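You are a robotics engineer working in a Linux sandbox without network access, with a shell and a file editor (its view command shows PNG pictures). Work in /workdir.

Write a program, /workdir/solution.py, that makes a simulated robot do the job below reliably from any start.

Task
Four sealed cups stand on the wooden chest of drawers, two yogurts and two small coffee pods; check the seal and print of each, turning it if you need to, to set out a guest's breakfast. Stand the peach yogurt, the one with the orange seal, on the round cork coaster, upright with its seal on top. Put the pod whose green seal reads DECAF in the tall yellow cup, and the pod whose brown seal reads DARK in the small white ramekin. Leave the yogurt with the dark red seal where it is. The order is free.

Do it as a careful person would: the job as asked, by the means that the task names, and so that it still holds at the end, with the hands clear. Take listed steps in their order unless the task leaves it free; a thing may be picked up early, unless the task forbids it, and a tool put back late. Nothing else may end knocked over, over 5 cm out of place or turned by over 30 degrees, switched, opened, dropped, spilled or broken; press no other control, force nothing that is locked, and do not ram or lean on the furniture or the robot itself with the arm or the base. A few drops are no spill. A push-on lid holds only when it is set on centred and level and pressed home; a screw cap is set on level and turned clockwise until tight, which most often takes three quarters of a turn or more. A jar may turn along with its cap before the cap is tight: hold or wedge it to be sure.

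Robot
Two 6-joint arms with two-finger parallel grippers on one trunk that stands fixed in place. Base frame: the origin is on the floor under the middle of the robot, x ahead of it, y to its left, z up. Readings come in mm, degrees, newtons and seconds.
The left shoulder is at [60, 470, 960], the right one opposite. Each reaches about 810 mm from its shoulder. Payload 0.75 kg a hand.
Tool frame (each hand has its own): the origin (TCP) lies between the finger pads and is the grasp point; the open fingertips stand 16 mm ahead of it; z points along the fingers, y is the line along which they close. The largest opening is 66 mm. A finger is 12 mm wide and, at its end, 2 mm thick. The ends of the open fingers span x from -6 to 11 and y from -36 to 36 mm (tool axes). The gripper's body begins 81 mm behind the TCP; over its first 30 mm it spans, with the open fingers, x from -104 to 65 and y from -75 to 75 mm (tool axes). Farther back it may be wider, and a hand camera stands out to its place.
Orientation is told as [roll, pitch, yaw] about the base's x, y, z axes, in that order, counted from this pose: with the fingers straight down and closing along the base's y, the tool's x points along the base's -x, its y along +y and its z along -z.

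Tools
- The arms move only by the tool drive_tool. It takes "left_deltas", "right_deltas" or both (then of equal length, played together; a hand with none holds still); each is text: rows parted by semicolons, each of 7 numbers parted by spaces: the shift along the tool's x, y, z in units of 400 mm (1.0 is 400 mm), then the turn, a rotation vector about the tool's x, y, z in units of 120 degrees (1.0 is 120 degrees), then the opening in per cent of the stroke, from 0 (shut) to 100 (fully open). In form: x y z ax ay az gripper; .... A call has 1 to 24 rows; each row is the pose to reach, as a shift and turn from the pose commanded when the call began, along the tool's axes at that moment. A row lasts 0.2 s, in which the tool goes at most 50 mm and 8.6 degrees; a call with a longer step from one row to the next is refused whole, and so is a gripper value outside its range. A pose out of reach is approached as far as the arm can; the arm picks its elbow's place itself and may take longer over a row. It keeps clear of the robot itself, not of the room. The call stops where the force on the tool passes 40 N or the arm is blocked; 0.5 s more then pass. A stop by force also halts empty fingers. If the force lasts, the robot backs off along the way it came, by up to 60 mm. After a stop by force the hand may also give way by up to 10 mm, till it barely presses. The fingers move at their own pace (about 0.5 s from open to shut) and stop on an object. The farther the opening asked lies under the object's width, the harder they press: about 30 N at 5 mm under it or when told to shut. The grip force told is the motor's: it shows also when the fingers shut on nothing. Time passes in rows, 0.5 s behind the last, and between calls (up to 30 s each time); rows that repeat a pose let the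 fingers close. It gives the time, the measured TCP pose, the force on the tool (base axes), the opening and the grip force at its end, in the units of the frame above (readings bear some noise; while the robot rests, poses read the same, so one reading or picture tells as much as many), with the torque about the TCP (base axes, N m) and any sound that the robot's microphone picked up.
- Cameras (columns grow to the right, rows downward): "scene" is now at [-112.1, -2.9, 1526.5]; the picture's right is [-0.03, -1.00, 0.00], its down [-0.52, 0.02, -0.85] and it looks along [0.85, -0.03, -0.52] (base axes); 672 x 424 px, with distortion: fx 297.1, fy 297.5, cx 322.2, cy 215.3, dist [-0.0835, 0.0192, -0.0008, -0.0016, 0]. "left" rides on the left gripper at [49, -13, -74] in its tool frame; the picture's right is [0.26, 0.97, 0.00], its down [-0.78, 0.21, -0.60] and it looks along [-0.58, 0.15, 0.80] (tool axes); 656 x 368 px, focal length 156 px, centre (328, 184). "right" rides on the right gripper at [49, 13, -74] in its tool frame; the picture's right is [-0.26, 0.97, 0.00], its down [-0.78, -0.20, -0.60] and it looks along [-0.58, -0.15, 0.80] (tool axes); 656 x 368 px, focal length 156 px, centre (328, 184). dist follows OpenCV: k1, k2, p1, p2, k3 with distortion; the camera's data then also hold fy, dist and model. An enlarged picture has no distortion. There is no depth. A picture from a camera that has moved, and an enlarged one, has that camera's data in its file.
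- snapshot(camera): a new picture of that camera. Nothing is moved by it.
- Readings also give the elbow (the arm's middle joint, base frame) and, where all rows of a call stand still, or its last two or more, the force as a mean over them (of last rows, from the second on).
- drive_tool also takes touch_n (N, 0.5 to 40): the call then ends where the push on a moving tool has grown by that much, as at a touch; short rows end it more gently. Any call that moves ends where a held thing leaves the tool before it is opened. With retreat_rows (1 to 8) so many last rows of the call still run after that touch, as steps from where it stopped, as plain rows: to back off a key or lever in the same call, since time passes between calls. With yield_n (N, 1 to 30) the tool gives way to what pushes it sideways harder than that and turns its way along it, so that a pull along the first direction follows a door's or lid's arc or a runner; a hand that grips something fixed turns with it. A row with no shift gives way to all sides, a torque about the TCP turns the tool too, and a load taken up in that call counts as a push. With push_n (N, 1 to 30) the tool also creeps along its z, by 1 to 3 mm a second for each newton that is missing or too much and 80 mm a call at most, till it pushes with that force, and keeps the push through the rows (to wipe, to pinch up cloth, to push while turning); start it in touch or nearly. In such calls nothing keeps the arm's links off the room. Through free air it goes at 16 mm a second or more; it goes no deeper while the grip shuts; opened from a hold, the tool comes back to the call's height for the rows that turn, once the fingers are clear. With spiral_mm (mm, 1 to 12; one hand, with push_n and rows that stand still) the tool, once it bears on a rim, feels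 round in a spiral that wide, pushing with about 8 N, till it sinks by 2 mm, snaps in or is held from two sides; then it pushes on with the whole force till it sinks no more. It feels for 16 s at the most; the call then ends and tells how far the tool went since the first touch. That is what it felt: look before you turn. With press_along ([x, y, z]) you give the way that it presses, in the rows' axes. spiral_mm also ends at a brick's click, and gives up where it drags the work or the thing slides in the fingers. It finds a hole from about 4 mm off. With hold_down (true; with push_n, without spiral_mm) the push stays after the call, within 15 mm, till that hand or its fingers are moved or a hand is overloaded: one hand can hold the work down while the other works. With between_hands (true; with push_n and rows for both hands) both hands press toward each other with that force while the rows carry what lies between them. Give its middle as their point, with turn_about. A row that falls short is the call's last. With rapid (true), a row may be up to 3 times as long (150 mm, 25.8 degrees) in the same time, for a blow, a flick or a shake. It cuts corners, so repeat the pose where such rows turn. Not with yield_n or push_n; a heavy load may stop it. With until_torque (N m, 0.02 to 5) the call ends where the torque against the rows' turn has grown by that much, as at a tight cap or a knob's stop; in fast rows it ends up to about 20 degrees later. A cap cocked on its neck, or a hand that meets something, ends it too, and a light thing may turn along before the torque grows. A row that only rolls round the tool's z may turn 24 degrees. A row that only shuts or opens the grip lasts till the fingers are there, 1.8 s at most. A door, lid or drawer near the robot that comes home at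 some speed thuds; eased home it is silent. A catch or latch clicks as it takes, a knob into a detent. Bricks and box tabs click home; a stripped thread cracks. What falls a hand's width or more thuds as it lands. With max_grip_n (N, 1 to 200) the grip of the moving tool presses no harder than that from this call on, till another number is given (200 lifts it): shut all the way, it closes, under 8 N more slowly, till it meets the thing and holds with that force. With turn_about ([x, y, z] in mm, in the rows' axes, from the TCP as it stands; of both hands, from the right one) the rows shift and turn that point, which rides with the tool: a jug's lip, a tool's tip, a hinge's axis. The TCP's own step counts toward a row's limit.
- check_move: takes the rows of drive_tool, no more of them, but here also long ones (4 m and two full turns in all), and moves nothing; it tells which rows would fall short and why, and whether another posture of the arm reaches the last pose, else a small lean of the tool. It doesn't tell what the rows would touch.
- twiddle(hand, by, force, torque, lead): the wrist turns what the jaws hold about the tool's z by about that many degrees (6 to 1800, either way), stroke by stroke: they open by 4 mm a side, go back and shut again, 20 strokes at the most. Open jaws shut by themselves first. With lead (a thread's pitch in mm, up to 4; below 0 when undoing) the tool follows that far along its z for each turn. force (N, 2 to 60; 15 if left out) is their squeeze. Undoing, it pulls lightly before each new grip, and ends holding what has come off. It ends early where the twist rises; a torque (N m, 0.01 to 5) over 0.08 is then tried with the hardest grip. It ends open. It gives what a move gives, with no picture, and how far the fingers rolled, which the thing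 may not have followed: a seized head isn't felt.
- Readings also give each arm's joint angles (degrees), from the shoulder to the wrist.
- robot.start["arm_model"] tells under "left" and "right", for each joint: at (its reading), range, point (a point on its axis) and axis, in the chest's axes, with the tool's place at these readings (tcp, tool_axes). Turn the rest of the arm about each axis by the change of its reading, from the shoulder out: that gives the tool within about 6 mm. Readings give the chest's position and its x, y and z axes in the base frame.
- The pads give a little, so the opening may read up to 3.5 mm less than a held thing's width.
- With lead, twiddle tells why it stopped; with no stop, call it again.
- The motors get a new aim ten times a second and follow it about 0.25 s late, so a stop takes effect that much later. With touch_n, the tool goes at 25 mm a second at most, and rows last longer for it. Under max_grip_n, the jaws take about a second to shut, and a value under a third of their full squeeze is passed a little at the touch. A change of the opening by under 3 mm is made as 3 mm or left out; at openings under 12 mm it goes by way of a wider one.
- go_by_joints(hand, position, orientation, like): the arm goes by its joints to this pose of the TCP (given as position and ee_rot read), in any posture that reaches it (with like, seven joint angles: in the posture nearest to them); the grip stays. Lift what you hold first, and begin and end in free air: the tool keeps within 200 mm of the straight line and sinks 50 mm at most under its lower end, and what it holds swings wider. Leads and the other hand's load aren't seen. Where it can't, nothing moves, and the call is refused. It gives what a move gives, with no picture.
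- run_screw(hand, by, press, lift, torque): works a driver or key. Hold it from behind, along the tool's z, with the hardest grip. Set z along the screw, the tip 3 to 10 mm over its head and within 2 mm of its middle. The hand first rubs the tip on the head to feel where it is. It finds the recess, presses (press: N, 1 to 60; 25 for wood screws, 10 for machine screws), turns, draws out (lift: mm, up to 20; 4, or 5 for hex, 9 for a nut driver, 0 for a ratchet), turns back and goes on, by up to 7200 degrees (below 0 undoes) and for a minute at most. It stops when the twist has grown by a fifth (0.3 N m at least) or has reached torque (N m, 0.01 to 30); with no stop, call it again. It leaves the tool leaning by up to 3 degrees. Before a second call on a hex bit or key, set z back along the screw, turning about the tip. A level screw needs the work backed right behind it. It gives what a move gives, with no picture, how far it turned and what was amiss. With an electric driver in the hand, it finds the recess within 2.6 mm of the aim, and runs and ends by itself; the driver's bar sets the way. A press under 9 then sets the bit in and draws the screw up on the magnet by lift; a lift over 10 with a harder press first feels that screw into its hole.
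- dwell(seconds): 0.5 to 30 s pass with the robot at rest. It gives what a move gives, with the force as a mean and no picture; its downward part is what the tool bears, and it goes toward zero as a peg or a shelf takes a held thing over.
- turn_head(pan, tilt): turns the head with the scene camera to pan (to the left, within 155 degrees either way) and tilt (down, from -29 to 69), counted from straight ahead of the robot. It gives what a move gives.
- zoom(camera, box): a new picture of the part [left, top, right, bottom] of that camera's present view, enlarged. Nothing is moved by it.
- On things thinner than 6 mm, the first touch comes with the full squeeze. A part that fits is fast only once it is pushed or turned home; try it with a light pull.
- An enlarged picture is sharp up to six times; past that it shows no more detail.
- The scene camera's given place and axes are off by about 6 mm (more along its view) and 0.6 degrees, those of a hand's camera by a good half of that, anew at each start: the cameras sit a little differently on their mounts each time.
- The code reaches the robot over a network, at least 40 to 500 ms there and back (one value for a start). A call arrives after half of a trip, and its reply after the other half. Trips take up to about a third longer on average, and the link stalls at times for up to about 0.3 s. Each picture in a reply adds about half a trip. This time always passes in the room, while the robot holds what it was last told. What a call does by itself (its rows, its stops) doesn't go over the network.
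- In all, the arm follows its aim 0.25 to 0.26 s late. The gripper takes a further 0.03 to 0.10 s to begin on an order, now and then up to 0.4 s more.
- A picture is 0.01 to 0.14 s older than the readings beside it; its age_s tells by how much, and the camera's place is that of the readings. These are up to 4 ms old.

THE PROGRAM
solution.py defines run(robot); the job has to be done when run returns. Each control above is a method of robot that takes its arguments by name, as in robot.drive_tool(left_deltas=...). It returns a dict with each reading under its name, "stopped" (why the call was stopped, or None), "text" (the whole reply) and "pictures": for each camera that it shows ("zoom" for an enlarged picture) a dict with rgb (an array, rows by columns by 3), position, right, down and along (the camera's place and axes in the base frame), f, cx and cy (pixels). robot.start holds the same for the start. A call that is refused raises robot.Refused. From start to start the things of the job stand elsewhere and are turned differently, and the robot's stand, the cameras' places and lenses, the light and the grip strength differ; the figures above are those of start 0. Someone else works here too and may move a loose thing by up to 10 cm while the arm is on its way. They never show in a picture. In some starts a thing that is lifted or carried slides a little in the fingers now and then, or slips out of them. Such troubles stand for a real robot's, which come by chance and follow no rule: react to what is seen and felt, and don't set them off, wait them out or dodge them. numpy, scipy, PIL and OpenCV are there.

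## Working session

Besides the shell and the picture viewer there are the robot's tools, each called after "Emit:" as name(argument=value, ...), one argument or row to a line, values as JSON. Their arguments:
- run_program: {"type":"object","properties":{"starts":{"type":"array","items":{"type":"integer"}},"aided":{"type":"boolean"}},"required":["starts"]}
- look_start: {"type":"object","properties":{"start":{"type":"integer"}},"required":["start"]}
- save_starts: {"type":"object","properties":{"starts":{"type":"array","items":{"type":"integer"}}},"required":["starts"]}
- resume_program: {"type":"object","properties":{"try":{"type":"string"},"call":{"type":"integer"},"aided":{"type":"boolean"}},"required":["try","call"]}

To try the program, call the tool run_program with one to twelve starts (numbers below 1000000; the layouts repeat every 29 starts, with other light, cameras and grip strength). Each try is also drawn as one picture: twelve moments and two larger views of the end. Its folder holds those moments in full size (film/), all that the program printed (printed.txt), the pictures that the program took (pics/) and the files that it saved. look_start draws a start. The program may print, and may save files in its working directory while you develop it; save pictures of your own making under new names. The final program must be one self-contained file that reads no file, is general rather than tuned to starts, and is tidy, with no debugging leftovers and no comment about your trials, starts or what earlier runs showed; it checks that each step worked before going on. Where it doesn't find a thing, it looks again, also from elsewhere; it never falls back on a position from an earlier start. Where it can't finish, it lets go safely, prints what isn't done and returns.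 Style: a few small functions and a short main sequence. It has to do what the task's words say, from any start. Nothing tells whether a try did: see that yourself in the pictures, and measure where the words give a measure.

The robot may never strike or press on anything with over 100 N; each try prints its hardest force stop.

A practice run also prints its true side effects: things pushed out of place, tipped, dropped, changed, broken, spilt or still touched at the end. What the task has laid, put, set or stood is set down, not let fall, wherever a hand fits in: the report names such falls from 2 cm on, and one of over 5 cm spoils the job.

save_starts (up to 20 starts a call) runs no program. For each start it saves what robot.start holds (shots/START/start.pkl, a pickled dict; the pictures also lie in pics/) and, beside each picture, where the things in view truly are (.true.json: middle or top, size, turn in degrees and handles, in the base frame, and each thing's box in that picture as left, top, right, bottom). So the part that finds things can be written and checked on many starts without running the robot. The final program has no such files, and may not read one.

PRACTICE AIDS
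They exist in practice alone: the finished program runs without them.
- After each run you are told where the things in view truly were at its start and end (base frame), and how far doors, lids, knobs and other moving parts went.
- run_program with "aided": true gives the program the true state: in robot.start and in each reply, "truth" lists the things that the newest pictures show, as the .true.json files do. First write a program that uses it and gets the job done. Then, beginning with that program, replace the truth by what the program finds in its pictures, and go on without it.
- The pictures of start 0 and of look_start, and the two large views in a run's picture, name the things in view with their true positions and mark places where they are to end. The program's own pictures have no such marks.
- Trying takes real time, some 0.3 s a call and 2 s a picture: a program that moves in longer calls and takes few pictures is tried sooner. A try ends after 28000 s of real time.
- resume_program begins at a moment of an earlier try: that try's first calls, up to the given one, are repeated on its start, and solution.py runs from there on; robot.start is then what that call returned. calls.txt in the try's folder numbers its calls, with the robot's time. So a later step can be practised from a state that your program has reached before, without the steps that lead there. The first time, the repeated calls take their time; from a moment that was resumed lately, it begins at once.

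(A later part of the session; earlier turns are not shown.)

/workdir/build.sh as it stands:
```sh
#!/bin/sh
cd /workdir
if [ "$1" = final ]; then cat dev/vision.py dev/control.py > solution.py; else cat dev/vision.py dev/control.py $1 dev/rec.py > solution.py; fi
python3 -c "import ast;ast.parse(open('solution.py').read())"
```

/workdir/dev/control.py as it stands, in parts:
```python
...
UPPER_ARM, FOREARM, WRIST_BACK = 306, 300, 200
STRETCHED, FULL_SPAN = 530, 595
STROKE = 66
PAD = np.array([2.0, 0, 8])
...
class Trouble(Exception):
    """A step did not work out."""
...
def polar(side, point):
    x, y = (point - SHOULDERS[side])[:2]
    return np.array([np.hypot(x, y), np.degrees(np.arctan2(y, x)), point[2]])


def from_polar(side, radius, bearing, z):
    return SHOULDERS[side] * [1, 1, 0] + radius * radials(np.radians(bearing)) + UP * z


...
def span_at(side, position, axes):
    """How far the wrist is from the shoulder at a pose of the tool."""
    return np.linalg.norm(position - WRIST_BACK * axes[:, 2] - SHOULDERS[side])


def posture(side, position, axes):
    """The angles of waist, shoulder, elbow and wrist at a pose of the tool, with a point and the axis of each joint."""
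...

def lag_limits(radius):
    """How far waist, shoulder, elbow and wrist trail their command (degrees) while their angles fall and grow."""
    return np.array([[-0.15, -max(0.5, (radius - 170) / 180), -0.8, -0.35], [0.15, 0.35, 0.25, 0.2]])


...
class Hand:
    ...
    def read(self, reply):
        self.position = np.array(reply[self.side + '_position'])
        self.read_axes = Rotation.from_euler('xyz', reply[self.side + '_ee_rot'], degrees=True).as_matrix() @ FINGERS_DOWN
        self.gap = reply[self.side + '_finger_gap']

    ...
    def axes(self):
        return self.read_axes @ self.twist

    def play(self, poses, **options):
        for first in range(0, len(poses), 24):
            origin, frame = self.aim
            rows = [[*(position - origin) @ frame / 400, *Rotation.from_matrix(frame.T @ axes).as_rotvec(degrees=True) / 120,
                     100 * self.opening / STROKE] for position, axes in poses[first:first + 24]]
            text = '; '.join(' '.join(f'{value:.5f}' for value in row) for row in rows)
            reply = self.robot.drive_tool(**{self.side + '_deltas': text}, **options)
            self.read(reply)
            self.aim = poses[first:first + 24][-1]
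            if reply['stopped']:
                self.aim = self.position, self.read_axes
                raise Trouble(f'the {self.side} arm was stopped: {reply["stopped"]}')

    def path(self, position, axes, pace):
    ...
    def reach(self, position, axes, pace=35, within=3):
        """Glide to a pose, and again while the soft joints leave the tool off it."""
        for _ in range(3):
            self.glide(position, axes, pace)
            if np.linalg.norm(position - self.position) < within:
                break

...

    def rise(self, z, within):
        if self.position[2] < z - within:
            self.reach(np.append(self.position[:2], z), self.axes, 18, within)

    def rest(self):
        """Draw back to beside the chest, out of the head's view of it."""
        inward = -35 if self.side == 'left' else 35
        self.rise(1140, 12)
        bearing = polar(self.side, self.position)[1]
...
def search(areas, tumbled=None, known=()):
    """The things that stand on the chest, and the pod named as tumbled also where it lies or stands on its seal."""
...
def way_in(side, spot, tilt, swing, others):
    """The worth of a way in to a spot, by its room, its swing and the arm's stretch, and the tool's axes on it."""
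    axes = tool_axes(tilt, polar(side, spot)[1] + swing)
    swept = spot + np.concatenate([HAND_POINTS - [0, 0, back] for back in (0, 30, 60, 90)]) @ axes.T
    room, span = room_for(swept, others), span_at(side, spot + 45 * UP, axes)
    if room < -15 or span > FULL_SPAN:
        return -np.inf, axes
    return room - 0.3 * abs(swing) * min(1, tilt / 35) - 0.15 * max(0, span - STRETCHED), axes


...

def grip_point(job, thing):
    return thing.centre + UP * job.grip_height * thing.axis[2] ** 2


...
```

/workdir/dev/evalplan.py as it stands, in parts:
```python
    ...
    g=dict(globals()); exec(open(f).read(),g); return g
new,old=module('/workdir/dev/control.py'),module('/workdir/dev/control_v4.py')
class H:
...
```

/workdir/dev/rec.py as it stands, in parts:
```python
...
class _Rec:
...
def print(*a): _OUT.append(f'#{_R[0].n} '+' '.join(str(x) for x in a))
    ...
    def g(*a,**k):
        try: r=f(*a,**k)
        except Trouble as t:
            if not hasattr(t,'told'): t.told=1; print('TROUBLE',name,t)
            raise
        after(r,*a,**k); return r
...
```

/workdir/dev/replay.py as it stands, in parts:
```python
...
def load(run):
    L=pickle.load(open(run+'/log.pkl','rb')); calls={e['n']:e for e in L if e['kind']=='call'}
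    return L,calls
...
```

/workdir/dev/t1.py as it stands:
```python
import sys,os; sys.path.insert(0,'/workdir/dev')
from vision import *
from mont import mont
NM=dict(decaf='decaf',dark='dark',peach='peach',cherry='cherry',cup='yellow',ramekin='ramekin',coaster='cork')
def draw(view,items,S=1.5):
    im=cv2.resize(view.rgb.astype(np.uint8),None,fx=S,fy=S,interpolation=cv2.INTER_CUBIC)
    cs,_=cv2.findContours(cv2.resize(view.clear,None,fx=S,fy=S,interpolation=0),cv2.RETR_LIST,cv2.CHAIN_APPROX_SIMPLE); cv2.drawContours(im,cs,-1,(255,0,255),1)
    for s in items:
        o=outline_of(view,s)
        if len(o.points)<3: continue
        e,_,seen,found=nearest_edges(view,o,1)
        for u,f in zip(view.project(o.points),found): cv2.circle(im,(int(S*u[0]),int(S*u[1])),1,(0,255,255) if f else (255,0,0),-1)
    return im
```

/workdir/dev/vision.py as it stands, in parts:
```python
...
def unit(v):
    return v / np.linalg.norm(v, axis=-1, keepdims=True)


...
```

```bash
cd /workdir && cat > dev/oor2.py <<'E'
import pickle,sys,re,numpy as np
from scipy.spatial.transform import Rotation as R
np.set_printoptions(suppress=True,precision=1,linewidth=200)
FD=np.diag([-1.,1,-1])
def pose(r): return np.array(r['left_position']),R.from_euler('xyz',r['left_ee_rot'],degrees=True).as_matrix()@FD
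def app(c,row): return c[0]+c[1]@row[:3]*400, c[1]@R.from_rotvec(row[3:6]*120,degrees=True).as_matrix()
for run,lo,hi in (('015_start1071',2,62),('015_start1072',2,60)):
    L=pickle.load(open(f'runs/{run}/log.pkl','rb'))
    c=[pose(L[0]['r'])]*3
    for e in L:
        if e['kind']=='call' and e['name']=='drive_tool' and 'left_deltas' in e['kw'] and e['n']<=hi:
            rows=np.array([[float(v) for v in r.split()] for r in e['kw']['left_deltas'].split(';')]); r=e['r']; m=pose(r)
            k=re.search(r'out of reach.*?row (\d+)',r['text'])
            if r['stopped']: c=[m]*3
            elif k: n=int(k[1]); c=[app(c[0],rows[n-1]),app(c[1],rows[max(n-2,0)]),m]
            else: c=[app(x,rows[-1]) for x in c]
            print(run[-4:],e['n'],'OOR' if k else 'STOP' if r['stopped'] else '',m[0],'asked',c[0][0]-m[0],'prev',c[1][0]-m[0],'meas',c[2][0]-m[0])
E
python3 dev/oor2.py
```

```text
1071 2  [ 214.7  361.9 1160.7] asked [-0.1 -0.8  0. ] prev [-0.1 -0.8  0. ] meas [-0.1 -0.8  0. ]
1071 9  [ 299.1  340.4 1115.7] asked [ 3.1 -1.1  2.5] prev [ 3.1 -1.1  2.5] meas [ 3.1 -1.1  2.5]
1071 11  [ 278.5  357.1 1079.5] asked [0.2 0.2 0.7] prev [0.2 0.2 0.7] meas [0.2 0.2 0.7]
1071 13  [ 310.8  335.1 1050.4] asked [ 0.2 -0.5 -3. ] prev [ 0.2 -0.5 -3. ] meas [ 0.2 -0.5 -3. ]
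1071 15  [ 331.2  320.5 1034. ] asked [-0.3  0.5 -3.5] prev [-0.3  0.5 -3.5] meas [-0.3  0.5 -3.5]
1071 16  [ 331.5  320.7 1033.5] asked [-0.6  0.3 -3. ] prev [-0.6  0.3 -3. ] meas [-0.6  0.3 -3. ]
1071 17  [ 331.3  320.  1069.7] asked [ 0.  -0.1  6.9] prev [ 0.  -0.1  6.9] meas [ 0.  -0.1  6.9]
1071 18  [ 404.8  199.2 1069.6] asked [ 2.5 -1.3  1.7] prev [ 2.5 -1.3  1.7] meas [ 2.5 -1.3  1.7]
1071 19  [ 405.1  200.  1140. ] asked [-2.6  1.8 12.4] prev [-2.6  1.8 12.4] meas [-2.6  1.8 12.4]
1071 20  [ 417.   176.7 1148.1] asked [ 2.2 -2.2  4.3] prev [ 2.2 -2.2  4.3] meas [ 2.2 -2.2  4.3]
1071 21  [ 476.5   80.5 1148.5] asked [ 0.5 -0.5  2.1] prev [ 0.5 -0.5  2.1] meas [ 0.5 -0.5  2.1]
1071 22  [ 476.7   80.6 1148.6] asked [ 0.3 -0.6  2. ] prev [ 0.3 -0.6  2. ] meas [ 0.3 -0.6  2. ]
1071 23  [ 443.5  109.7 1177.7] asked [-5.3  4.7 12.2] prev [-5.3  4.7 12.2] meas [-5.3  4.7 12.2]
1071 24  [ 214.3  361.  1160. ] asked [-0.5  1.4 -0.9] prev [-0.5  1.4 -0.9] meas [-0.5  1.4 -0.9]
1071 29  [ 443.8  156.2 1113.7] asked [ 0.6 -1.5  1.7] prev [ 0.6 -1.5  1.7] meas [ 0.6 -1.5  1.7]
1071 31  [ 461.2  128.6 1098.5] asked [-0.4  0.   1.2] prev [-0.4  0.   1.2] meas [-0.4  0.   1.2]
1071 33  [ 476.   128.6 1059.2] asked [-2.6  3.9 17.7] prev [-2.6  3.9 17.7] meas [-2.6  3.9 17.7]
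1071 35  [ 484.2  132.5 1031.2] asked [-2.3  3.4 17. ] prev [-2.3  3.4 17. ] meas [-2.3  3.4 17. ]
1071 36  [ 482.5  130.8 1029.9] asked [-3.3  2.  17.3] prev [-3.3  2.  17.3] meas [-3.3  2.  17.3]
1071 37  [ 482.1  131.  1030.4] asked [-2.9  1.8 16.8] prev [-2.9  1.8 16.8] meas [-2.9  1.8 16.8]
1071 38 OOR [ 482.7  130.1 1094.6] asked [0.7 1.3 9.7] prev [ 0.9  1.1 -7.4] meas [0. 0. 0.]
1071 39  [ 463.8  148.2 1126.7] asked [1.3 1.4 9.3] prev [ 1.6  1.2 -7.8] meas [ 0.8  0.1 -0.3]
1071 40  [ 471.2  142.7 1109.3] asked [0.7 1.2 9.5] prev [ 0.9  1.  -7.7] meas [ 0.1 -0.1 -0.2]
1071 41  [ 475.1   94.1 1115.9] asked [-2.4  3.6 20.9] prev [-2.2  3.4  3.8] meas [-3.2  2.3 11.1]
1071 42  [ 479.6   91.2 1128.5] asked [ 3.5 -0.4 10.8] prev [ 3.7 -0.6 -6.4] meas [ 2.6 -1.8  1. ]
1071 43  [ 479.6   87.6 1138.9] asked [ 0.1 -1.7 14.5] prev [ 0.3 -2.  -2.7] meas [-0.8 -3.1  4.7]
1071 45  [ 515.3   40.7 1106.3] asked [ 0.1 -2.2 11.6] prev [ 0.3 -2.4 -5.5] meas [-1.  -3.7  1.7]
1071 46  [ 510.8   44.5 1117.3] asked [-3.3  5.1 27.3] prev [-3.1  4.9 10.1] meas [-4.3  3.7 17.4]
1071 47  [ 506.5   50.4 1140.8] asked [-3.3  4.8 27.9] prev [-3.1  4.6 10.7] meas [-4.3  3.3 18. ]
1071 49  [ 515.    43.9 1120.2] asked [ 2.7 -0.1 12.8] prev [ 3.  -0.3 -4.3] meas [ 1.7 -1.6  2.9]
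1071 50  [ 515.    43.9 1122.2] asked [-2.3  5.1 33.7] prev [-2.   4.8 16.5] meas [-3.2  3.5 23.8]
1071 51  [ 512.    47.5 1151.1] asked [-4.3  4.2 30.5] prev [-4.1  4.  13.4] meas [-5.3  2.7 20.6]
1071 52  [ 518.9   40.4 1095.1] asked [ -0.5   0.8 -59.1] prev [ -0.2   0.6 -76.3] meas [ -1.6  -0.5 -69. ]
1071 53  [ 509.2   50.4 1096.3] asked [ -3.1  -1.2 -42.9] prev [ -2.9  -1.4 -60.1] meas [ -4.2  -2.5 -52.8]
1071 54  [ 511.9   47.3 1095.5] asked [ -2.1  -5.5 -61.8] prev [ -1.8  -5.7 -79. ] meas [ -3.2  -6.8 -71.8]
1071 55  [ 511.8   46.1 1095.1] asked [ -2.   -4.3 -61.4] prev [ -1.7  -4.5 -78.6] meas [ -3.1  -5.6 -71.4]
1071 56  [ 506.4   49.3 1095.7] asked [-2.  -2.9 -2.6] prev [ -1.7  -3.1 -19.8] meas [ -3.   -4.3 -12.5]
1071 57  [ 503.9   50.  1109.9] asked [-2.4  1.5 27.6] prev [-2.2  1.3 10.5] meas [-3.4  0.  17.7]
1071 58  [ 504.8   50.8 1133.6] asked [-2.3  4.4 34.1] prev [-2.1  4.1 16.9] meas [-3.2  2.8 24.2]
1071 59  [ 197.2  373.1 1090.6] asked [0.4 0.6 9.4] prev [ 0.7  0.4 -7.7] meas [0.9 0.6 0.4]
1072 2  [ 214.6  360.8 1160.4] asked [0.  0.3 0.3] prev [0.  0.3 0.3] meas [0.  0.3 0.3]
1072 9  [ 304.1  333.4 1116.2] asked [ 4.4 -1.4  2. ] prev [ 4.4 -1.4  2. ] meas [ 4.4 -1.4  2. ]
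1072 11  [ 284.7  341.8 1076.6] asked [-0.5  0.1  1.8] prev [-0.5  0.1  1.8] meas [-0.5  0.1  1.8]
1072 13  [ 315.4  317.7 1049.4] asked [ 0.6 -1.3 -3.3] prev [ 0.6 -1.3 -3.3] meas [ 0.6 -1.3 -3.3]
1072 15  [ 340.2  300.1 1032.7] asked [ 1.2 -3.3  2.4] prev [ 1.2 -3.3  2.4] meas [ 1.2 -3.3  2.4]
1072 16  [ 341.1  298.5 1034.6] asked [ 0.3 -1.7  0.5] prev [ 0.3 -1.7  0.5] meas [ 0.3 -1.7  0.5]
1072 17  [ 341.2  298.6 1069.9] asked [-0.1 -0.4  8.6] prev [-0.1 -0.4  8.6] meas [-0.1 -0.4  8.6]
1072 18  [ 394.6  238.9 1070.1] asked [ 2.6 -0.2  2.6] prev [ 2.6 -0.2  2.6] meas [ 2.6 -0.2  2.6]
1072 19 OOR [ 397.3  241.6 1082.7] asked [-1.7  0.6 18.9] prev [-0.1 -0.5  2.1] meas [0. 0. 0.]
1072 20  [ 385.8  246.5 1137.1] asked [-1.6  3.4 17.6] prev [0.6 2.  1. ] meas [ 1.2  1.5 -0.9]
1072 21  [ 404.6  237.  1137.5] asked [2.4 0.5 9.7] prev [ 4.5 -0.8 -7.2] meas [ 5.1 -0.9 -9.6]
1072 22  [ 426.8  215.8 1137.2] asked [ 1.5 -2.2 10. ] prev [ 3.6 -3.5 -7.3] meas [  4.4  -3.4 -10.3]
1072 23  [ 427.3  213.6 1144.1] asked [-1.4  1.9 14.6] prev [ 0.8  0.4 -2.6] meas [ 1.7  0.3 -5.5]
1072 24  [ 531.    85.7 1133.3] asked [-0.7 -1.1  8.9] prev [  1.3  -2.5 -10.2] meas [  3.3  -1.2 -16.4]
1072 25  [ 529.8   87.4 1152. ] asked [-4.9  6.  27.9] prev [-2.5  4.4  8.9] meas [-0.2  5.   2.9]
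1072 26  [ 488.   120.5 1121.4] asked [-6.   4.  21.8] prev [-3.9  2.6  3.4] meas [-2.3  3.4 -1.6]
1072 27  [ 484.6  124.7 1135. ] asked [-4.4  3.5 26.8] prev [-2.2  2.1  8.5] meas [-0.4  2.5  3.6]
1072 28  [ 195.6  378.9 1092.8] asked [ 0.1  1.8 10.7] prev [ 1.8  0.7 -3.2] meas [ 0.6 -0.9 -0.9]
1072 33  [ 449.9  232.9 1124.5] asked [2.1 0.  8.7] prev [ 4.  -1.3 -8.7] meas [  4.5  -0.7 -11.6]
1072 35  [ 433.   225.9 1098.6] asked [-0.6  0.1  7.7] prev [ 1.1 -1.  -9.6] meas [  1.3  -0.2 -12.4]
1072 36  [ 439.9  221.7 1101.4] asked [0.3 1.8 7.3] prev [  2.    0.7 -10. ] meas [  2.3   1.6 -13. ]
1072 38  [ 458.1  215.4 1072.1] asked [0.6 1.7 3.7] prev [  2.    0.8 -13.8] meas [  2.    2.3 -17. ]
1072 39  [ 443.8  225.4 1053.1] asked [-4.5  4.7 19.8] prev [-3.1  3.8  2.6] meas [-3.3  5.2 -0.2]
1072 40  [ 448.7  220.6 1062.5] asked [-3.3  0.7 24.8] prev [-1.8 -0.3  7.4] meas [-1.7  1.   4.4]
1072 42  [ 459.6  213.5 1024.5] asked [-0.2  0.8  3.2] prev [  0.7   0.2 -14.4] meas [  0.2   2.6 -17.6]
1072 43  [ 448.6  221.  1024.1] asked [0.5 1.  8.2] prev [ 1.4  0.3 -9.2] meas [  0.9   2.5 -12.3]
1072 44  [ 449.1  221.5 1025.9] asked [-1.8  2.1 21.9] prev [-0.7  1.4  4.6] meas [-1.1  3.3  1.6]
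1072 45  [ 449.5  221.5 1027.4] asked [-2.2  2.1 20.4] prev [-1.1  1.4  3.1] meas [-1.5  3.3  0.1]
1072 46  [ 431.6  233.3 1117.1] asked [-4.7  4.6 23.3] prev [-2.7  3.3  6.2] meas [-2.2  3.5  3.7]
1072 47  [ 431.9  233.2 1126.2] asked [-4.7  5.  19.5] prev [-2.7  3.7  2.4] meas [-2.1  3.8 -0.1]
1072 48  [ 432.5  232.9 1127.7] asked [-3.3  4.4 15.2] prev [-1.2  3.  -1.9] meas [-0.7  3.2 -4.5]
1072 49  [ 557.6   80.1 1148.7] asked [-2.1 -0.6  4.5] prev [  0.   -2.  -14.8] meas [  2.2  -0.7 -21.4]
1072 50  [ 527.8  103.7 1108. ] asked [-3.7  5.5 17.5] prev [-1.8  4.2 -1.3] meas [-0.3  5.7 -7.1]
1072 51  [ 528.2  104.7 1125.8] asked [-3.6  5.  31.4] prev [-1.5  3.6 12.5] meas [0.4 4.5 6.7]
1072 53  [ 528.9  107.3 1136.5] asked [-4.9  5.6 31.6] prev [-2.7  4.1 12.7] meas [-0.7  4.8  7. ]
1072 54  [ 551.8   56.2 1129.3] asked [-1.4 -0.6  9.9] prev [ 0.6 -1.9 -9.5] meas [  2.8  -0.4 -16.5]
1072 55  [ 548.4   59.4 1141.6] asked [-5.2  7.3 30.9] prev [-2.9  5.8 11.5] meas [-0.4  6.7  4.9]
1072 57  [ 556.7   60.1 1137.3] asked [ 1.3  1.8 10.8] prev [ 3.4  0.4 -8.7] meas [  5.6   1.8 -15.6]
1072 58  [ 563.7   55.1 1094.9] asked [  0.7   2.5 -22.9] prev [  2.    1.6 -42.5] meas [  3.5   4.4 -49.5]
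1072 59  [ 554.3   61.4 1094.4] asked [-3.1  4.2  1.7] prev [ -1.5   3.2 -17.7] meas [  0.1   5.4 -24.4]
1072 60  [ 558.1   59.8 1094.4] asked [  0.8  -0.6 -20.7] prev [  2.1  -1.4 -40.2] meas [  3.6   1.2 -47.2]
```

```bash
cd /workdir && cp dev/control.py dev/control_v5.py && python3 - <<'E'
p='dev/control.py'; s=open(p).read()
s=s.replace("""            if reply['stopped']:
                self.aim = self.position, self.read_axes
                raise Trouble(f'the {self.side} arm was stopped: {reply["stopped"]}')
""","""            if reply['stopped'] or 'out of reach' in reply['text']:
                self.aim = self.position, self.read_axes
                raise Trouble(f'the {self.side} arm was stopped: {reply["stopped"] or "out of reach"}')
""")
s=s.replace("""    def rise(self, z, within):
        if self.position[2] < z - within:
            self.reach(np.append(self.position[:2], z), self.axes, 18, within)
""","""    def rise(self, z, within):
        \"\"\"Go up to a height, drawing in only as far as the arm's length demands.\"\"\"
        if self.position[2] < z - within:
            radius, bearing, _ = polar(self.side, self.position)
            goals = [from_polar(self.side, radius - less, bearing, z) for less in range(0, 150, 5)]
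            goal = min(goals, key=lambda goal: max(span_at(self.side, goal, self.read_axes), FULL_SPAN - 10))
            self.reach(goal, self.axes, 18, within)
""")
s=s.replace("""def lag_limits(radius):""","""def bend_at(side, position, axes):
    \"\"\"How far the wrist is bent at a pose of the tool; a straight wrist cannot follow small turns.\"\"\"
    (elbow, _), (wrist, _) = posture(side, position, axes)[1][2:]
    return np.degrees(np.arccos(min(1, unit(wrist - elbow) @ axes[:, 2])))


def lag_limits(radius):""")
s=s.replace("""by its room, its swing and the arm's stretch, and""","""by its room, its swing and the arm's strain, and""")
s=s.replace("""    return room - 0.3 * abs(swing) * min(1, tilt / 35) - 0.15 * max(0, span - STRETCHED), axes
""","""    strain = 0.15 * max(0, span - STRETCHED) + 1.5 * max(0, LEAST_BEND - bend_at(side, spot, axes))
    return room - 0.3 * abs(swing) * min(1, tilt / 35) - strain, axes
""")
s=s.replace("STRETCHED, FULL_SPAN = 530, 595\n","STRETCHED, FULL_SPAN, LEAST_BEND = 530, 595, 13\n")
open(p,'w').write(s)
p='dev/evalplan.py'; s=open(p).read()
s=s.replace('control_v4','control_v5').replace(""" l{lean:.0f}\"""",""" l{lean:.0f} b{new['bend_at'](r[0].side,g['grip_point'](j,th),r[1]):.0f},{new['bend_at'](r[0].side,np.append(T[j.target].centre[:2],max(g['top_of'](T[j.target])+j.over_rim,1022)),r[2]):.0f}\"""")
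open(p,'w').write(s)
E
time python3 dev/evalplan.py | head -29
```

```text
0 l 55/0 59/0 l4 b13,26 | r 35/0 35/0 l0 b41,48 | l 55/10 55/-10 l0 b17,17 (was l 55/10 55/0 l0 b17,10)
1 l 53/0 53/0 l0 b24,34 | r 44/0 44/0 l0 b28,40 | l 55/10 55/0 l0 b16,10 (was l 55/0 55/0 l0 b9,10)
2 l 55/0 56/0 l1 b15,30 | r 35/0 35/0 l0 b41,48 | l 55/20 55/0 l0 b27,10
3 l 50/0 50/0 l0 b24,38 | r 35/0 35/0 l0 b41,50 | l 55/10 55/-10 l0 b16,17 (was l 55/0 55/0 l0 b10,10)
4 l 55/0 68/0 l13 b15,20 | r 35/0 35/0 l0 b41,51 | l 55/10 55/-10 l0 b16,17 (was l 55/10 55/0 l0 b16,9)
5 l 55/0 62/0 l7 b15,22 | r 35/0 35/0 l0 b41,51 | l 55/10 55/-10 l0 b16,17 (was l 55/0 55/0 l0 b10,10)
6 l 55/0 65/0 l10 b17,18 | r 35/0 35/0 l0 b41,51 | l 55/10 55/-10 l0 b16,17 (was l 55/10 55/0 l0 b16,9)
7 l 55/0 59/0 l4 b14,26 | r 35/0 35/0 l0 b41,51 | l 55/10 55/-10 l0 b16,17 (was l 55/10 55/0 l0 b16,9)
8 l 55/0 68/0 l13 b14,19 | r 35/0 35/0 l0 b42,51 | l 55/10 55/-10 l0 b16,17 (was l 55/10 55/0 l0 b16,9)
9 l 53/0 53/0 l0 b17,34 | r 35/0 35/0 l0 b41,51 | l 55/10 55/-10 l0 b16,17 (was l 55/10 55/0 l0 b16,10)
10 l 55/0 68/0 l13 b14,18 | r 35/0 35/0 l0 b41,49 | l 55/20 55/-10 l0 b27,17 (was l 55/20 55/0 l0 b27,10)
11 l 55/0 68/0 l13 b15,18 | r 35/0 35/0 l0 b41,49 | l 55/20 55/-10 l0 b27,17 (was l 55/20 55/0 l0 b27,9)
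12 l 47/0 47/0 l0 b27,42 | r 35/0 35/0 l0 b41,51 | l 55/10 55/-10 l0 b16,17 (was l 55/10 55/0 l0 b16,9)
13 l 55/0 56/0 l1 b17,30 | r 35/0 35/0 l0 b42,51 | l 55/10 55/0 l0 b16,10 (was l 55/0 55/0 l0 b10,10)
14 l 55/0 56/0 l1 b13,32 | r 35/0 35/0 l0 b42,51 | l 55/10 55/-10 l0 b16,17 (was l 55/10 55/0 l0 b16,9)
15 l 41/0 41/0 l0 b37,50 | r 53/0 53/0 l0 b14,28 | l 55/10 55/0 l0 b16,11 (was l 55/0 55/0 l0 b9,11)
16 l 55/0 59/0 l4 b13,29 | r 35/0 35/0 l0 b41,51 | l 55/10 55/-10 l0 b16,17 (was l 55/10 55/0 l0 b16,9)
17 l 55/0 59/0 l4 b13,29 | r 35/0 35/0 l0 b41,51 | l 55/10 55/-10 l0 b16,17 (was l 55/10 55/0 l0 b16,9)
18 l 55/0 68/0 l13 b11,20 | r 35/0 35/0 l0 b41,46 | l 55/10 55/0 l0 b19,11
19 l 55/0 56/0 l1 b13,30 | r 38/0 38/0 l0 b37,47 | l 55/10 55/-10 l0 b16,17 (was l 55/10 55/0 l0 b16,9)
20 l 55/0 59/0 l4 b14,26 | r 35/0 35/0 l0 b41,51 | l 55/10 55/-10 l0 b16,17 (was l 55/10 55/0 l0 b16,9)
21 l 55/0 59/0 l4 b16,26 | r 35/0 35/0 l0 b41,48 | l 55/20 55/-10 l0 b27,17 (was l 55/20 55/0 l0 b27,10)
22 l 55/0 56/0 l1 b15,30 | r 35/0 35/0 l0 b41,48 | l 55/10 55/-10 l0 b16,17 (was l 55/10 55/0 l0 b16,9)
23 l 55/0 68/0 l13 b14,18 | r 35/0 35/0 l0 b41,48 | l 55/30 55/-10 l0 b39,17 (was l 55/0 55/0 l0 b11,9)
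24 l 55/0 68/0 l13 b19,18 | r 35/0 35/0 l0 b42,51 | l 55/10 55/-10 l0 b16,17 (was l 55/10 55/0 l0 b16,9)
25 l 55/0 68/0 l13 b17,20 | r 35/0 35/0 l0 b42,51 | l 55/10 55/-10 l0 b16,17 (was l 55/10 55/0 l0 b16,9)
26 l 55/0 68/0 l13 b15,18 | r 35/0 35/0 l0 b41,49 | l 55/30 55/-10 l0 b39,17 (was l 55/30 55/0 l0 b39,9)
27 l 55/0 59/0 l4 b17,26 | r 35/0 35/0 l0 b41,49 | l 55/10 55/-10 l0 b16,17 (was l 55/10 55/0 l0 b16,9)
28 l 55/0 68/0 l13 b16,14 | r 35/0 35/0 l0 b41,50 | l 55/10 55/-10 l0 b16,17 (was l 55/10 55/0 l0 b16,10)
real	1m41.633s
user	1m30.241s
sys	0m0.199s
```

```bash
cd /workdir && sed -i 's/LEAST_BEND = 530, 595, 13/LEAST_BEND = 530, 595, 10/' dev/control.py && python3 dev/evalplan.py | cut -c1-260 && ./build.sh
```

```text
0 l 55/0 59/0 l4 b13,26 | r 35/0 35/0 l0 b41,48 | l 55/10 55/0 l0 b17,10
1 l 53/0 53/0 l0 b24,34 | r 44/0 44/0 l0 b28,40 | l 55/0 55/0 l0 b9,10
2 l 55/0 56/0 l1 b15,30 | r 35/0 35/0 l0 b41,48 | l 55/20 55/0 l0 b27,10
3 l 50/0 50/0 l0 b24,38 | r 35/0 35/0 l0 b41,50 | l 55/0 55/0 l0 b10,10
4 l 55/0 68/0 l13 b15,20 | r 35/0 35/0 l0 b41,51 | l 55/10 55/0 l0 b16,9
5 l 55/0 62/0 l7 b15,22 | r 35/0 35/0 l0 b41,51 | l 55/0 55/0 l0 b10,10
6 l 55/0 65/0 l10 b17,18 | r 35/0 35/0 l0 b41,51 | l 55/10 55/0 l0 b16,9
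7 l 55/0 59/0 l4 b14,26 | r 35/0 35/0 l0 b41,51 | l 55/10 55/0 l0 b16,9
8 l 55/0 68/0 l13 b14,19 | r 35/0 35/0 l0 b42,51 | l 55/10 55/0 l0 b16,9
9 l 53/0 53/0 l0 b17,34 | r 35/0 35/0 l0 b41,51 | l 55/10 55/0 l0 b16,10
10 l 55/0 68/0 l13 b14,18 | r 35/0 35/0 l0 b41,49 | l 55/20 55/0 l0 b27,10
11 l 55/0 68/0 l13 b15,18 | r 35/0 35/0 l0 b41,49 | l 55/20 55/0 l0 b27,9
12 l 47/0 47/0 l0 b27,42 | r 35/0 35/0 l0 b41,51 | l 55/10 55/0 l0 b16,9
13 l 55/0 56/0 l1 b17,30 | r 35/0 35/0 l0 b42,51 | l 55/0 55/0 l0 b10,10
14 l 55/0 56/0 l1 b13,32 | r 35/0 35/0 l0 b42,51 | l 55/10 55/0 l0 b16,9
15 l 41/0 41/0 l0 b37,50 | r 53/0 53/0 l0 b14,28 | l 55/0 55/0 l0 b9,11
16 l 55/0 59/0 l4 b13,29 | r 35/0 35/0 l0 b41,51 | l 55/10 55/0 l0 b16,9
17 l 55/0 59/0 l4 b13,29 | r 35/0 35/0 l0 b41,51 | l 55/10 55/0 l0 b16,9
18 l 55/0 68/0 l13 b11,20 | r 35/0 35/0 l0 b41,46 | l 55/10 55/0 l0 b19,11
19 l 55/0 56/0 l1 b13,30 | r 38/0 38/0 l0 b37,47 | l 55/10 55/0 l0 b16,9
20 l 55/0 59/0 l4 b14,26 | r 35/0 35/0 l0 b41,51 | l 55/10 55/0 l0 b16,9
21 l 55/0 59/0 l4 b16,26 | r 35/0 35/0 l0 b41,48 | l 55/20 55/0 l0 b27,10
22 l 55/0 56/0 l1 b15,30 | r 35/0 35/0 l0 b41,48 | l 55/10 55/0 l0 b16,9
23 l 55/0 68/0 l13 b14,18 | r 35/0 35/0 l0 b41,48 | l 55/0 55/0 l0 b11,9
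24 l 55/0 68/0 l13 b19,18 | r 35/0 35/0 l0 b42,51 | l 55/10 55/0 l0 b16,9
25 l 55/0 68/0 l13 b17,20 | r 35/0 35/0 l0 b42,51 | l 55/10 55/0 l0 b16,9
26 l 55/0 68/0 l13 b15,18 | r 35/0 35/0 l0 b41,49 | l 55/30 55/0 l0 b39,9
27 l 55/0 59/0 l4 b17,26 | r 35/0 35/0 l0 b41,49 | l 55/10 55/0 l0 b16,9
28 l 55/0 68/0 l13 b16,14 | r 35/0 35/0 l0 b41,50 | l 55/10 55/0 l0 b16,10
0 decaf (440, 237) l 0/32 68/0 l16 b88,11 | l 0/77 68/0 l16 b88,11 | l 0/122 68/0 l16 b88,11 | l 0/160 68/0 l17 b88,11 | l 0/-148 68/0 l16 b88,11 | l 0/-103 68/0 l16 b88,11 | l 0/-58 68/0 l16 b88,11 | l 0/-13 68/0 l16 b88,11
0 decaf (400, 330) l 0/22 68/0 l16 b83,11 | l 0/67 68/0 l16 b83,11 | l 0/112 68/0 l16 b83,11 | l 0/157 68/0 l16 b83,11 | l 0/-158 68/0 l16 b83,11 | l 0/-113 68/0 l16 b83,11 | l 0/-68 68/0 l16 b83,11 | l 0/-23 68/0 l16 b83,11
0 decaf (520, 180) l 15/32 68/0 l31 b82,11 | l 30/-13 53/0 l84 b55,37 | l 45/32 41/0 l84 b48,59 | l 15/-13 68/0 l137 b79,11 | l 15/32 68/0 l137 b82,11 | l 30/-13 53/0 l84 b55,37 | l 30/-58 68/0 l46 b79,11 | l 15/-13 68/0 l31 b79,11
0 dark (345, -125) r 0/-50 68/-10 l16 b88,15 | r 0/-5 68/-10 l16 b88,15 | r 0/40 68/-10 l16 b88,15 | r 0/85 68/-10 l16 b88,15 | r 0/-50 68/-10 l152 b88,15 | r 0/-5 68/-10 l152 b88,15 | r 0/40 68/-10 l152 b88,15 | r 0/85 68/-10 l152 b88,15
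0 dark (420, -180) r 0/-39 68/-10 l16 b90,15 | r 0/6 68/-10 l16 b90,15 | r 0/51 68/-10 l16 b90,15 | r 0/-84 68/-10 l152 b90,15 | r 0/141 68/-10 l16 b90,15 | r 0/6 68/-10 l152 b90,15 | r 0/51 68/-10 l152 b90,15 | r 0/-84 68/-10 l16 b90,15
24 decaf (440, 237) l 0/32 68/0 l16 b88,18 | l 0/77 68/0 l16 b88,18 | l 0/122 68/0 l16 b88,18 | l 0/160 68/0 l17 b88,18 | l 0/-148 68/0 l16 b88,18 | l 0/-103 68/0 l16 b88,18 | l 0/-58 68/0 l16 b88,18 | l 0/-13 68/0 l16 b88,18
24 decaf (400, 330) l 0/22 68/0 l16 b83,18 | l 0/67 68/0 l16 b83,18 | l 0/112 68/0 l16 b83,18 | l 0/157 68/0 l16 b83,18 | l 0/-158 68/0 l16 b83,18 | l 0/-113 68/0 l16 b83,18 | l 0/-68 68/0 l16 b83,18 | l 0/-23 68/0 l16 b83,18
24 decaf (520, 180) l 15/32 68/0 l31 b82,18 | l 45/-13 68/0 l84 b33,18 | l 30/-58 68/0 l122 b79,18 | l 15/-13 68/0 l137 b79,18 | l 15/32 68/0 l137 b82,18 | l 45/-13 68/0 l84 b33,18 | l 30/-58 68/0 l46 b79,18 | l 15/-13 68/0 l31 b79,18
24 dark (345, -125) r 0/-50 68/-10 l16 b88,14 | r 0/-5 68/-10 l16 b88,14 | r 0/40 68/-10 l16 b88,14 | r 0/85 68/-10 l16 b88,14 | r 0/130 68/-10 l16 b88,14 | r 0/160 68/-10 l21 b88,14 | r 0/-140 68/-10 l16 b88,14 | r 0/-95 68/-10 l16 b88,14
24 dark (420, -180) r 0/-39 68/-10 l16 b90,14 | r 0/6 68/-10 l16 b90,14 | r 0/51 68/-10 l16 b90,14 | r 0/96 68/-10 l16 b90,14 | r 0/141 68/-10 l16 b90,14 | r 0/-160 68/-10 l21 b90,14 | r 0/-129 68/-10 l16 b90,14 | r 0/-84 68/-10 l16 b90,14
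```

Emit:
run_program(
  starts=[2001,2002,2003,2004,2005,2006],
)

```text
start 2001: the program ran to its end; ended at 157 s after 90 calls; force stops 0; side effects: none; picture: runs/016_start2001/film.png
truly, at the start (base frame, mm): peach yogurt cup middle [360.0, 30.0, 1033.0], turned 90.0 degrees; cork coaster middle [373.0, 130.0, 1004.0], turned 90.0 degrees; decaf coffee pod middle [351.0, 253.0, 1021.0], turned 157.0 degrees; yellow child cup middle [484.0, 24.0, 1043.0], turned -51.0 degrees; dark coffee pod middle [346.0, -187.0, 1021.0], turned 165.0 degrees; ramekin middle [370.0, -70.0, 1021.0], turned 90.0 degrees; orange napkin middle [528.0, 179.0, 1001.0], its own corners [[389.0, 321.0, 1001.0], [386.0, 50.0, 1001.0], [659.0, 42.0, 1001.0], [662.0, 313.0, 1001.0]], 100% lying open; pantry right door middle [305.0, 716.0, 1044.0], turned to 0.0 degrees (shut 0.0, open 100.0); cherry yogurt cup middle [500.0, -150.0, 1033.0], turned 90.0 degrees; blue napkin middle [528.0, -161.0, 1000.0], its own corners [[389.0, -19.0, 1001.0], [386.0, -290.0, 1001.0], [659.0, -298.0, 1002.0], [662.0, -27.0, 1002.0]], 100% lying open
truly, at the end (base frame, mm): peach yogurt cup middle [373.0, 134.0, 1039.0], turned 90.0 degrees; cork coaster middle [372.0, 130.0, 1003.0], turned 90.0 degrees; yellow child cup middle [484.0, 26.0, 1043.0], turned -51.0 degrees; dark coffee pod middle [371.0, -68.0, 1026.0], turned 174.0 degrees; ramekin middle [370.0, -70.0, 1021.0], turned 90.0 degrees; cherry yogurt cup middle [500.0, -150.0, 1033.0], turned 90.0 degrees; pantry right door middle [305.0, 716.0, 1044.0], turned to 0.0 degrees (shut 0.0, open 100.0); orange napkin middle [528.0, 179.0, 1001.0], its own corners [[389.0, 320.0, 1001.0], [386.0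, 50.0, 1001.0], [659.0, 42.0, 1001.0], [662.0, 313.0, 1001.0]], 100% lying open; blue napkin middle [528.0, -161.0, 1000.0], its own corners [[389.0, -19.0, 1001.0], [386.0, -290.0, 1001.0], [659.0, -298.0, 1002.0], [662.0, -27.0, 1002.0]], 100% lying open
truly, parts that move: pantry right door turns from 0 (shut) to 100 (open) degrees: 0 at the start, 0 to 0 on the way, 0 at the end; linen chest top drawer slides from 0 (shut) to 280 (open) mm: 0 at the start, 0 to 0 on the way, 0 at the end; linen chest second drawer slides from 0 (shut) to 280 (open) mm: -0 at the start, -0 to -0 on the way, -0 at the end

start 2002: the program ran to its end; ended at 171 s after 96 calls; force stops 0; side effects: none; picture: runs/016_start2002/film.png
truly, at the start (base frame, mm): peach yogurt cup middle [360.0, 130.0, 1033.0], turned 90.0 degrees; cork coaster middle [373.0, 230.0, 1004.0], turned 90.0 degrees; decaf coffee pod middle [340.0, 414.0, 1021.0], turned 38.0 degrees; yellow child cup middle [507.0, 86.0, 1043.0], turned 131.0 degrees; dark coffee pod middle [347.0, -119.0, 1021.0], turned -87.0 degrees; ramekin middle [370.0, 30.0, 1021.0], turned 90.0 degrees; orange napkin middle [528.0, 279.0, 1001.0], its own corners [[389.0, 420.0, 1001.0], [386.0, 150.0, 1001.0], [659.0, 142.0, 1001.0], [662.0, 413.0, 1001.0]], 100% lying open; pantry right door middle [305.0, 816.0, 1044.0], turned to 0.0 degrees (shut 0.0, open 100.0)
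truly, at the end (base frame, mm): peach yogurt cup middle [371.0, 228.0, 1039.0], turned 95.0 degrees; cork coaster middle [373.0, 230.0, 1004.0], turned 90.0 degrees; yellow child cup middle [507.0, 84.0, 1043.0], turned 129.0 degrees; dark coffee pod middle [371.0, 32.0, 1026.0], turned -80.0 degrees; ramekin middle [369.0, 30.0, 1021.0], turned 90.0 degrees; orange napkin middle [528.0, 279.0, 1001.0], its own corners [[389.0, 420.0, 1001.0], [386.0, 150.0, 1001.0], [659.0, 142.0, 1001.0], [662.0, 413.0, 1001.0]], 100% lying open; cherry yogurt cup middle [500.0, -50.0, 1033.0], turned 90.0 degrees; linen chest top drawer middle [424.0, 110.0, 862.0], slid to 0.0 (shut 0.0, open 280.0)
truly, parts that move: pantry right door turns from 0 (shut) to 100 (open) degrees: 0 at the start, 0 to 0 on the way, 0 at the end; linen chest top drawer slides from 0 (shut) to 280 (open) mm: 0 at the start, 0 to 0 on the way, 0 at the end; linen chest second drawer slides from 0 (shut) to 280 (open) mm: -0 at the start, -0 to -0 on the way, -0 at the end

start 2003: the program ran to its end; ended at 190 s after 94 calls; force stops 0; side effects: none; picture: runs/016_start2003/film.png
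truly, at the start (base frame, mm): peach yogurt cup middle [375.0, 90.0, 1033.0], turned -10.0 degrees; cork coaster middle [364.0, 211.0, 1004.0], turned 115.0 degrees; decaf coffee pod middle [357.0, 313.0, 1021.0], turned 90.0 degrees; yellow child cup middle [505.0, 74.0, 1043.0], turned 57.0 degrees; dark coffee pod middle [347.0, -191.0, 1021.0], turned 46.0 degrees; ramekin middle [362.0, -53.0, 1020.0], turned -134.0 degrees; orange napkin middle [528.0, 229.0, 1001.0], its own corners [[389.0, 371.0, 1001.0], [386.0, 100.0, 1000.0], [659.0, 92.0, 1001.0], [662.0, 363.0, 1001.0]], 100% lying open; pantry right door middle [305.0, 766.0, 1044.0], turned to 0.0 degrees (shut 0.0, open 100.0); cherry yogurt cup middle [500.0, -100.0, 1033.0], turned 90.0 degrees
truly, at the end (base frame, mm): peach yogurt cup middle [365.0, 212.0, 1039.0], turned -13.0 degrees; cork coaster middle [364.0, 211.0, 1003.0], turned 114.0 degrees; yellow child cup middle [505.0, 78.0, 1043.0], turned 58.0 degrees; dark coffee pod middle [364.0, -51.0, 1026.0], turned 56.0 degrees; ramekin middle [362.0, -53.0, 1020.0], turned -134.0 degrees; orange napkin middle [528.0, 229.0, 1001.0], its own corners [[389.0, 370.0, 1001.0], [386.0, 100.0, 1001.0], [659.0, 92.0, 1001.0], [662.0, 363.0, 1001.0]], 100% lying open; cherry yogurt cup middle [500.0, -100.0, 1033.0], turned 90.0 degrees; blue napkin middle [528.0, -111.0, 1000.0], its own corners [[389.0, 31.0, 1001.0], [386.0, -240.0, 1001.0], [659.0, -248.0, 1002.0], [662.0, 23.0, 1002.0]], 100% lying open; pantry right door middle [305.0, 766.0, 1044.0], turned to 0.0 degrees (shut 0.0, open 100.0)
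truly, parts that move: pantry right door turns from 0 (shut) to 100 (open) degrees: 0 at the start, 0 to 0 on the way, 0 at the end; linen chest top drawer slides from 0 (shut) to 280 (open) mm: 0 at the start, 0 to 0 on the way, 0 at the end; linen chest second drawer slides from 0 (shut) to 280 (open) mm: -0 at the start, -0 to -0 on the way, -0 at the end

start 2004: the program ran to its end; ended at 183 s after 92 calls; force stops 0; side effects: none; picture: runs/016_start2004/film.png
truly, at the start (base frame, mm): peach yogurt cup middle [360.0, 80.0, 1033.0], turned 90.0 degrees; cork coaster middle [381.0, 202.0, 1004.0], turned 95.0 degrees; decaf coffee pod middle [344.0, 323.0, 1021.0], turned -50.0 degrees; yellow child cup middle [475.0, 72.0, 1043.0], turned -87.0 degrees; dark coffee pod middle [360.0, -201.0, 1021.0], turned 4.0 degrees; ramekin middle [382.0, -38.0, 1021.0], turned -53.0 degrees; orange napkin middle [528.0, 229.0, 1001.0], its own corners [[389.0, 371.0, 1001.0], [386.0, 100.0, 1001.0], [659.0, 92.0, 1001.0], [662.0, 363.0, 1001.0]], 100% lying open; pantry right door middle [305.0, 766.0, 1044.0], turned to 0.0 degrees (shut 0.0, open 100.0); cherry yogurt cup middle [500.0, -100.0, 1033.0], turned 90.0 degrees
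truly, at the end (base frame, mm): peach yogurt cup middle [377.0, 204.0, 1039.0], turned 103.0 degrees; cork coaster middle [381.0, 202.0, 1004.0], turned 93.0 degrees; yellow child cup middle [475.0, 75.0, 1043.0], turned -87.0 degrees; dark coffee pod middle [382.0, -38.0, 1027.0], turned 15.0 degrees; ramekin middle [382.0, -38.0, 1021.0], turned -53.0 degrees; orange napkin middle [528.0, 229.0, 1001.0], its own corners [[389.0, 371.0, 1001.0], [386.0, 100.0, 1001.0], [659.0, 92.0, 1001.0], [662.0, 363.0, 1001.0]], 100% lying open; cherry yogurt cup middle [500.0, -100.0, 1033.0], turned 90.0 degrees; pantry right door middle [305.0, 766.0, 1044.0], turned to 0.0 degrees (shut 0.0, open 100.0); blue napkin middle [528.0, -111.0, 1000.0], its own corners [[389.0, 31.0, 1001.0], [386.0, -240.0, 1001.0], [659.0, -248.0, 1002.0], [662.0, 23.0, 1002.0]], 100% lying open
truly, parts that move: pantry right door turns from 0 (shut) to 100 (open) degrees: 0 at the start, 0 to 0 on the way, 0 at the end; linen chest top drawer slides from 0 (shut) to 280 (open) mm: 0 at the start, 0 to 0 on the way, 0 at the end; linen chest second drawer slides from 0 (shut) to 280 (open) mm: -0 at the start, -0 to -0 on the way, -0 at the end

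start 2005: the program ran to its end; ended at 179 s after 95 calls; force stops 0; side effects: none; picture: runs/016_start2005/film.png
truly, at the start (base frame, mm): peach yogurt cup middle [360.0, 80.0, 1033.0], turned 90.0 degrees; cork coaster middle [373.0, 180.0, 1004.0], turned 90.0 degrees; decaf coffee pod middle [355.0, 316.0, 1021.0], turned -112.0 degrees; yellow child cup middle [599.0, 43.0, 1043.0], turned -28.0 degrees; dark coffee pod middle [349.0, -160.0, 1021.0], turned -88.0 degrees; ramekin middle [370.0, -20.0, 1021.0], turned 90.0 degrees; orange napkin middle [528.0, 229.0, 1001.0], its own corners [[389.0, 370.0, 1001.0], [386.0, 100.0, 1001.0], [659.0, 92.0, 1001.0], [662.0, 363.0, 1001.0]], 100% lying open; pantry right door middle [305.0, 766.0, 1044.0], turned to 0.0 degrees (shut 0.0, open 100.0); cherry yogurt cup middle [500.0, -100.0, 1033.0], turned 90.0 degrees
truly, at the end (base frame, mm): peach yogurt cup middle [368.0, 179.0, 1039.0], turned 88.0 degrees; cork coaster middle [372.0, 180.0, 1004.0], turned 90.0 degrees; yellow child cup middle [599.0, 42.0, 1043.0], turned -29.0 degrees; dark coffee pod middle [372.0, -19.0, 1026.0], turned -78.0 degrees; ramekin middle [370.0, -20.0, 1021.0], turned 90.0 degrees; orange napkin middle [528.0, 229.0, 1001.0], its own corners [[389.0, 370.0, 1001.0], [386.0, 100.0, 1001.0], [659.0, 92.0, 1001.0], [662.0, 363.0, 1001.0]], 100% lying open; cherry yogurt cup middle [500.0, -100.0, 1033.0], turned 90.0 degrees; pantry right door middle [305.0, 766.0, 1044.0], turned to 0.0 degrees (shut 0.0, open 100.0); blue napkin middle [528.0, -111.0, 1000.0], its own corners [[389.0, 31.0, 1001.0], [386.0, -240.0, 1001.0], [659.0, -248.0, 1002.0], [662.0, 23.0, 1002.0]], 100% lying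 open
truly, parts that move: pantry right door turns from 0 (shut) to 100 (open) degrees: 0 at the start, 0 to 0 on the way, 0 at the end; linen chest top drawer slides from 0 (shut) to 280 (open) mm: 0 at the start, 0 to 0 on the way, 0 at the end; linen chest second drawer slides from 0 (shut) to 280 (open) mm: -0 at the start, -0 to -0 on the way, -0 at the end

start 2006: the program ran to its end; ended at 172 s after 93 calls; force stops 0; side effects: none; picture: runs/016_start2006/film.png
truly, at the start (base frame, mm): peach yogurt cup middle [360.0, 80.0, 1033.0], turned 90.0 degrees; cork coaster middle [375.0, 207.0, 1004.0], turned -174.0 degrees; decaf coffee pod middle [347.0, 305.0, 1021.0], turned 36.0 degrees; yellow child cup middle [520.0, 47.0, 1043.0], turned -54.0 degrees; dark coffee pod middle [354.0, -165.0, 1021.0], turned 61.0 degrees; ramekin middle [370.0, -20.0, 1021.0], turned 90.0 degrees; orange napkin middle [528.0, 229.0, 1001.0], its own corners [[389.0, 371.0, 1001.0], [386.0, 100.0, 1001.0], [659.0, 92.0, 1001.0], [662.0, 363.0, 1001.0]], 100% lying open; pantry right door middle [305.0, 766.0, 1044.0], turned to 0.0 degrees (shut 0.0, open 100.0); cherry yogurt cup middle [500.0, -100.0, 1033.0], turned 90.0 degrees; blue napkin middle [528.0, -111.0, 1000.0], its own corners [[389.0, 31.0, 1001.0], [386.0, -240.0, 1001.0], [659.0, -248.0, 1002.0], [662.0, 23.0, 1002.0]], 100% lying open
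truly, at the end (base frame, mm): peach yogurt cup middle [370.0, 214.0, 1039.0], turned 98.0 degrees; cork coaster middle [374.0, 208.0, 1003.0], turned -175.0 degrees; yellow child cup middle [521.0, 45.0, 1043.0], turned -56.0 degrees; dark coffee pod middle [371.0, -23.0, 1026.0], turned 63.0 degrees; ramekin middle [370.0, -20.0, 1021.0], turned 90.0 degrees; orange napkin middle [528.0, 229.0, 1001.0], its own corners [[389.0, 370.0, 1001.0], [386.0, 100.0, 1001.0], [659.0, 92.0, 1001.0], [662.0, 363.0, 1001.0]], 100% lying open; cherry yogurt cup middle [500.0, -100.0, 1033.0], turned 90.0 degrees; blue napkin middle [528.0, -111.0, 1000.0], its own corners [[389.0, 31.0, 1001.0], [386.0, -240.0, 1001.0], [659.0, -248.0, 1002.0], [662.0, 23.0, 1002.0]], 100% lying open; pantry right door middle [305.0, 766.0, 1044.0], turned to 0.0 degrees (shut 0.0, open 100.0)
truly, parts that move: pantry right door turns from 0 (shut) to 100 (open) degrees: 0 at the start, 0 to 0 on the way, 0 at the end; linen chest top drawer slides from 0 (shut) to 280 (open) mm: 0 at the start, 0 to 0 on the way, 0 at the end; linen chest second drawer slides from 0 (shut) to 280 (open) mm: -0 at the start, -0 to -0 on the way, -0 at the end
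```

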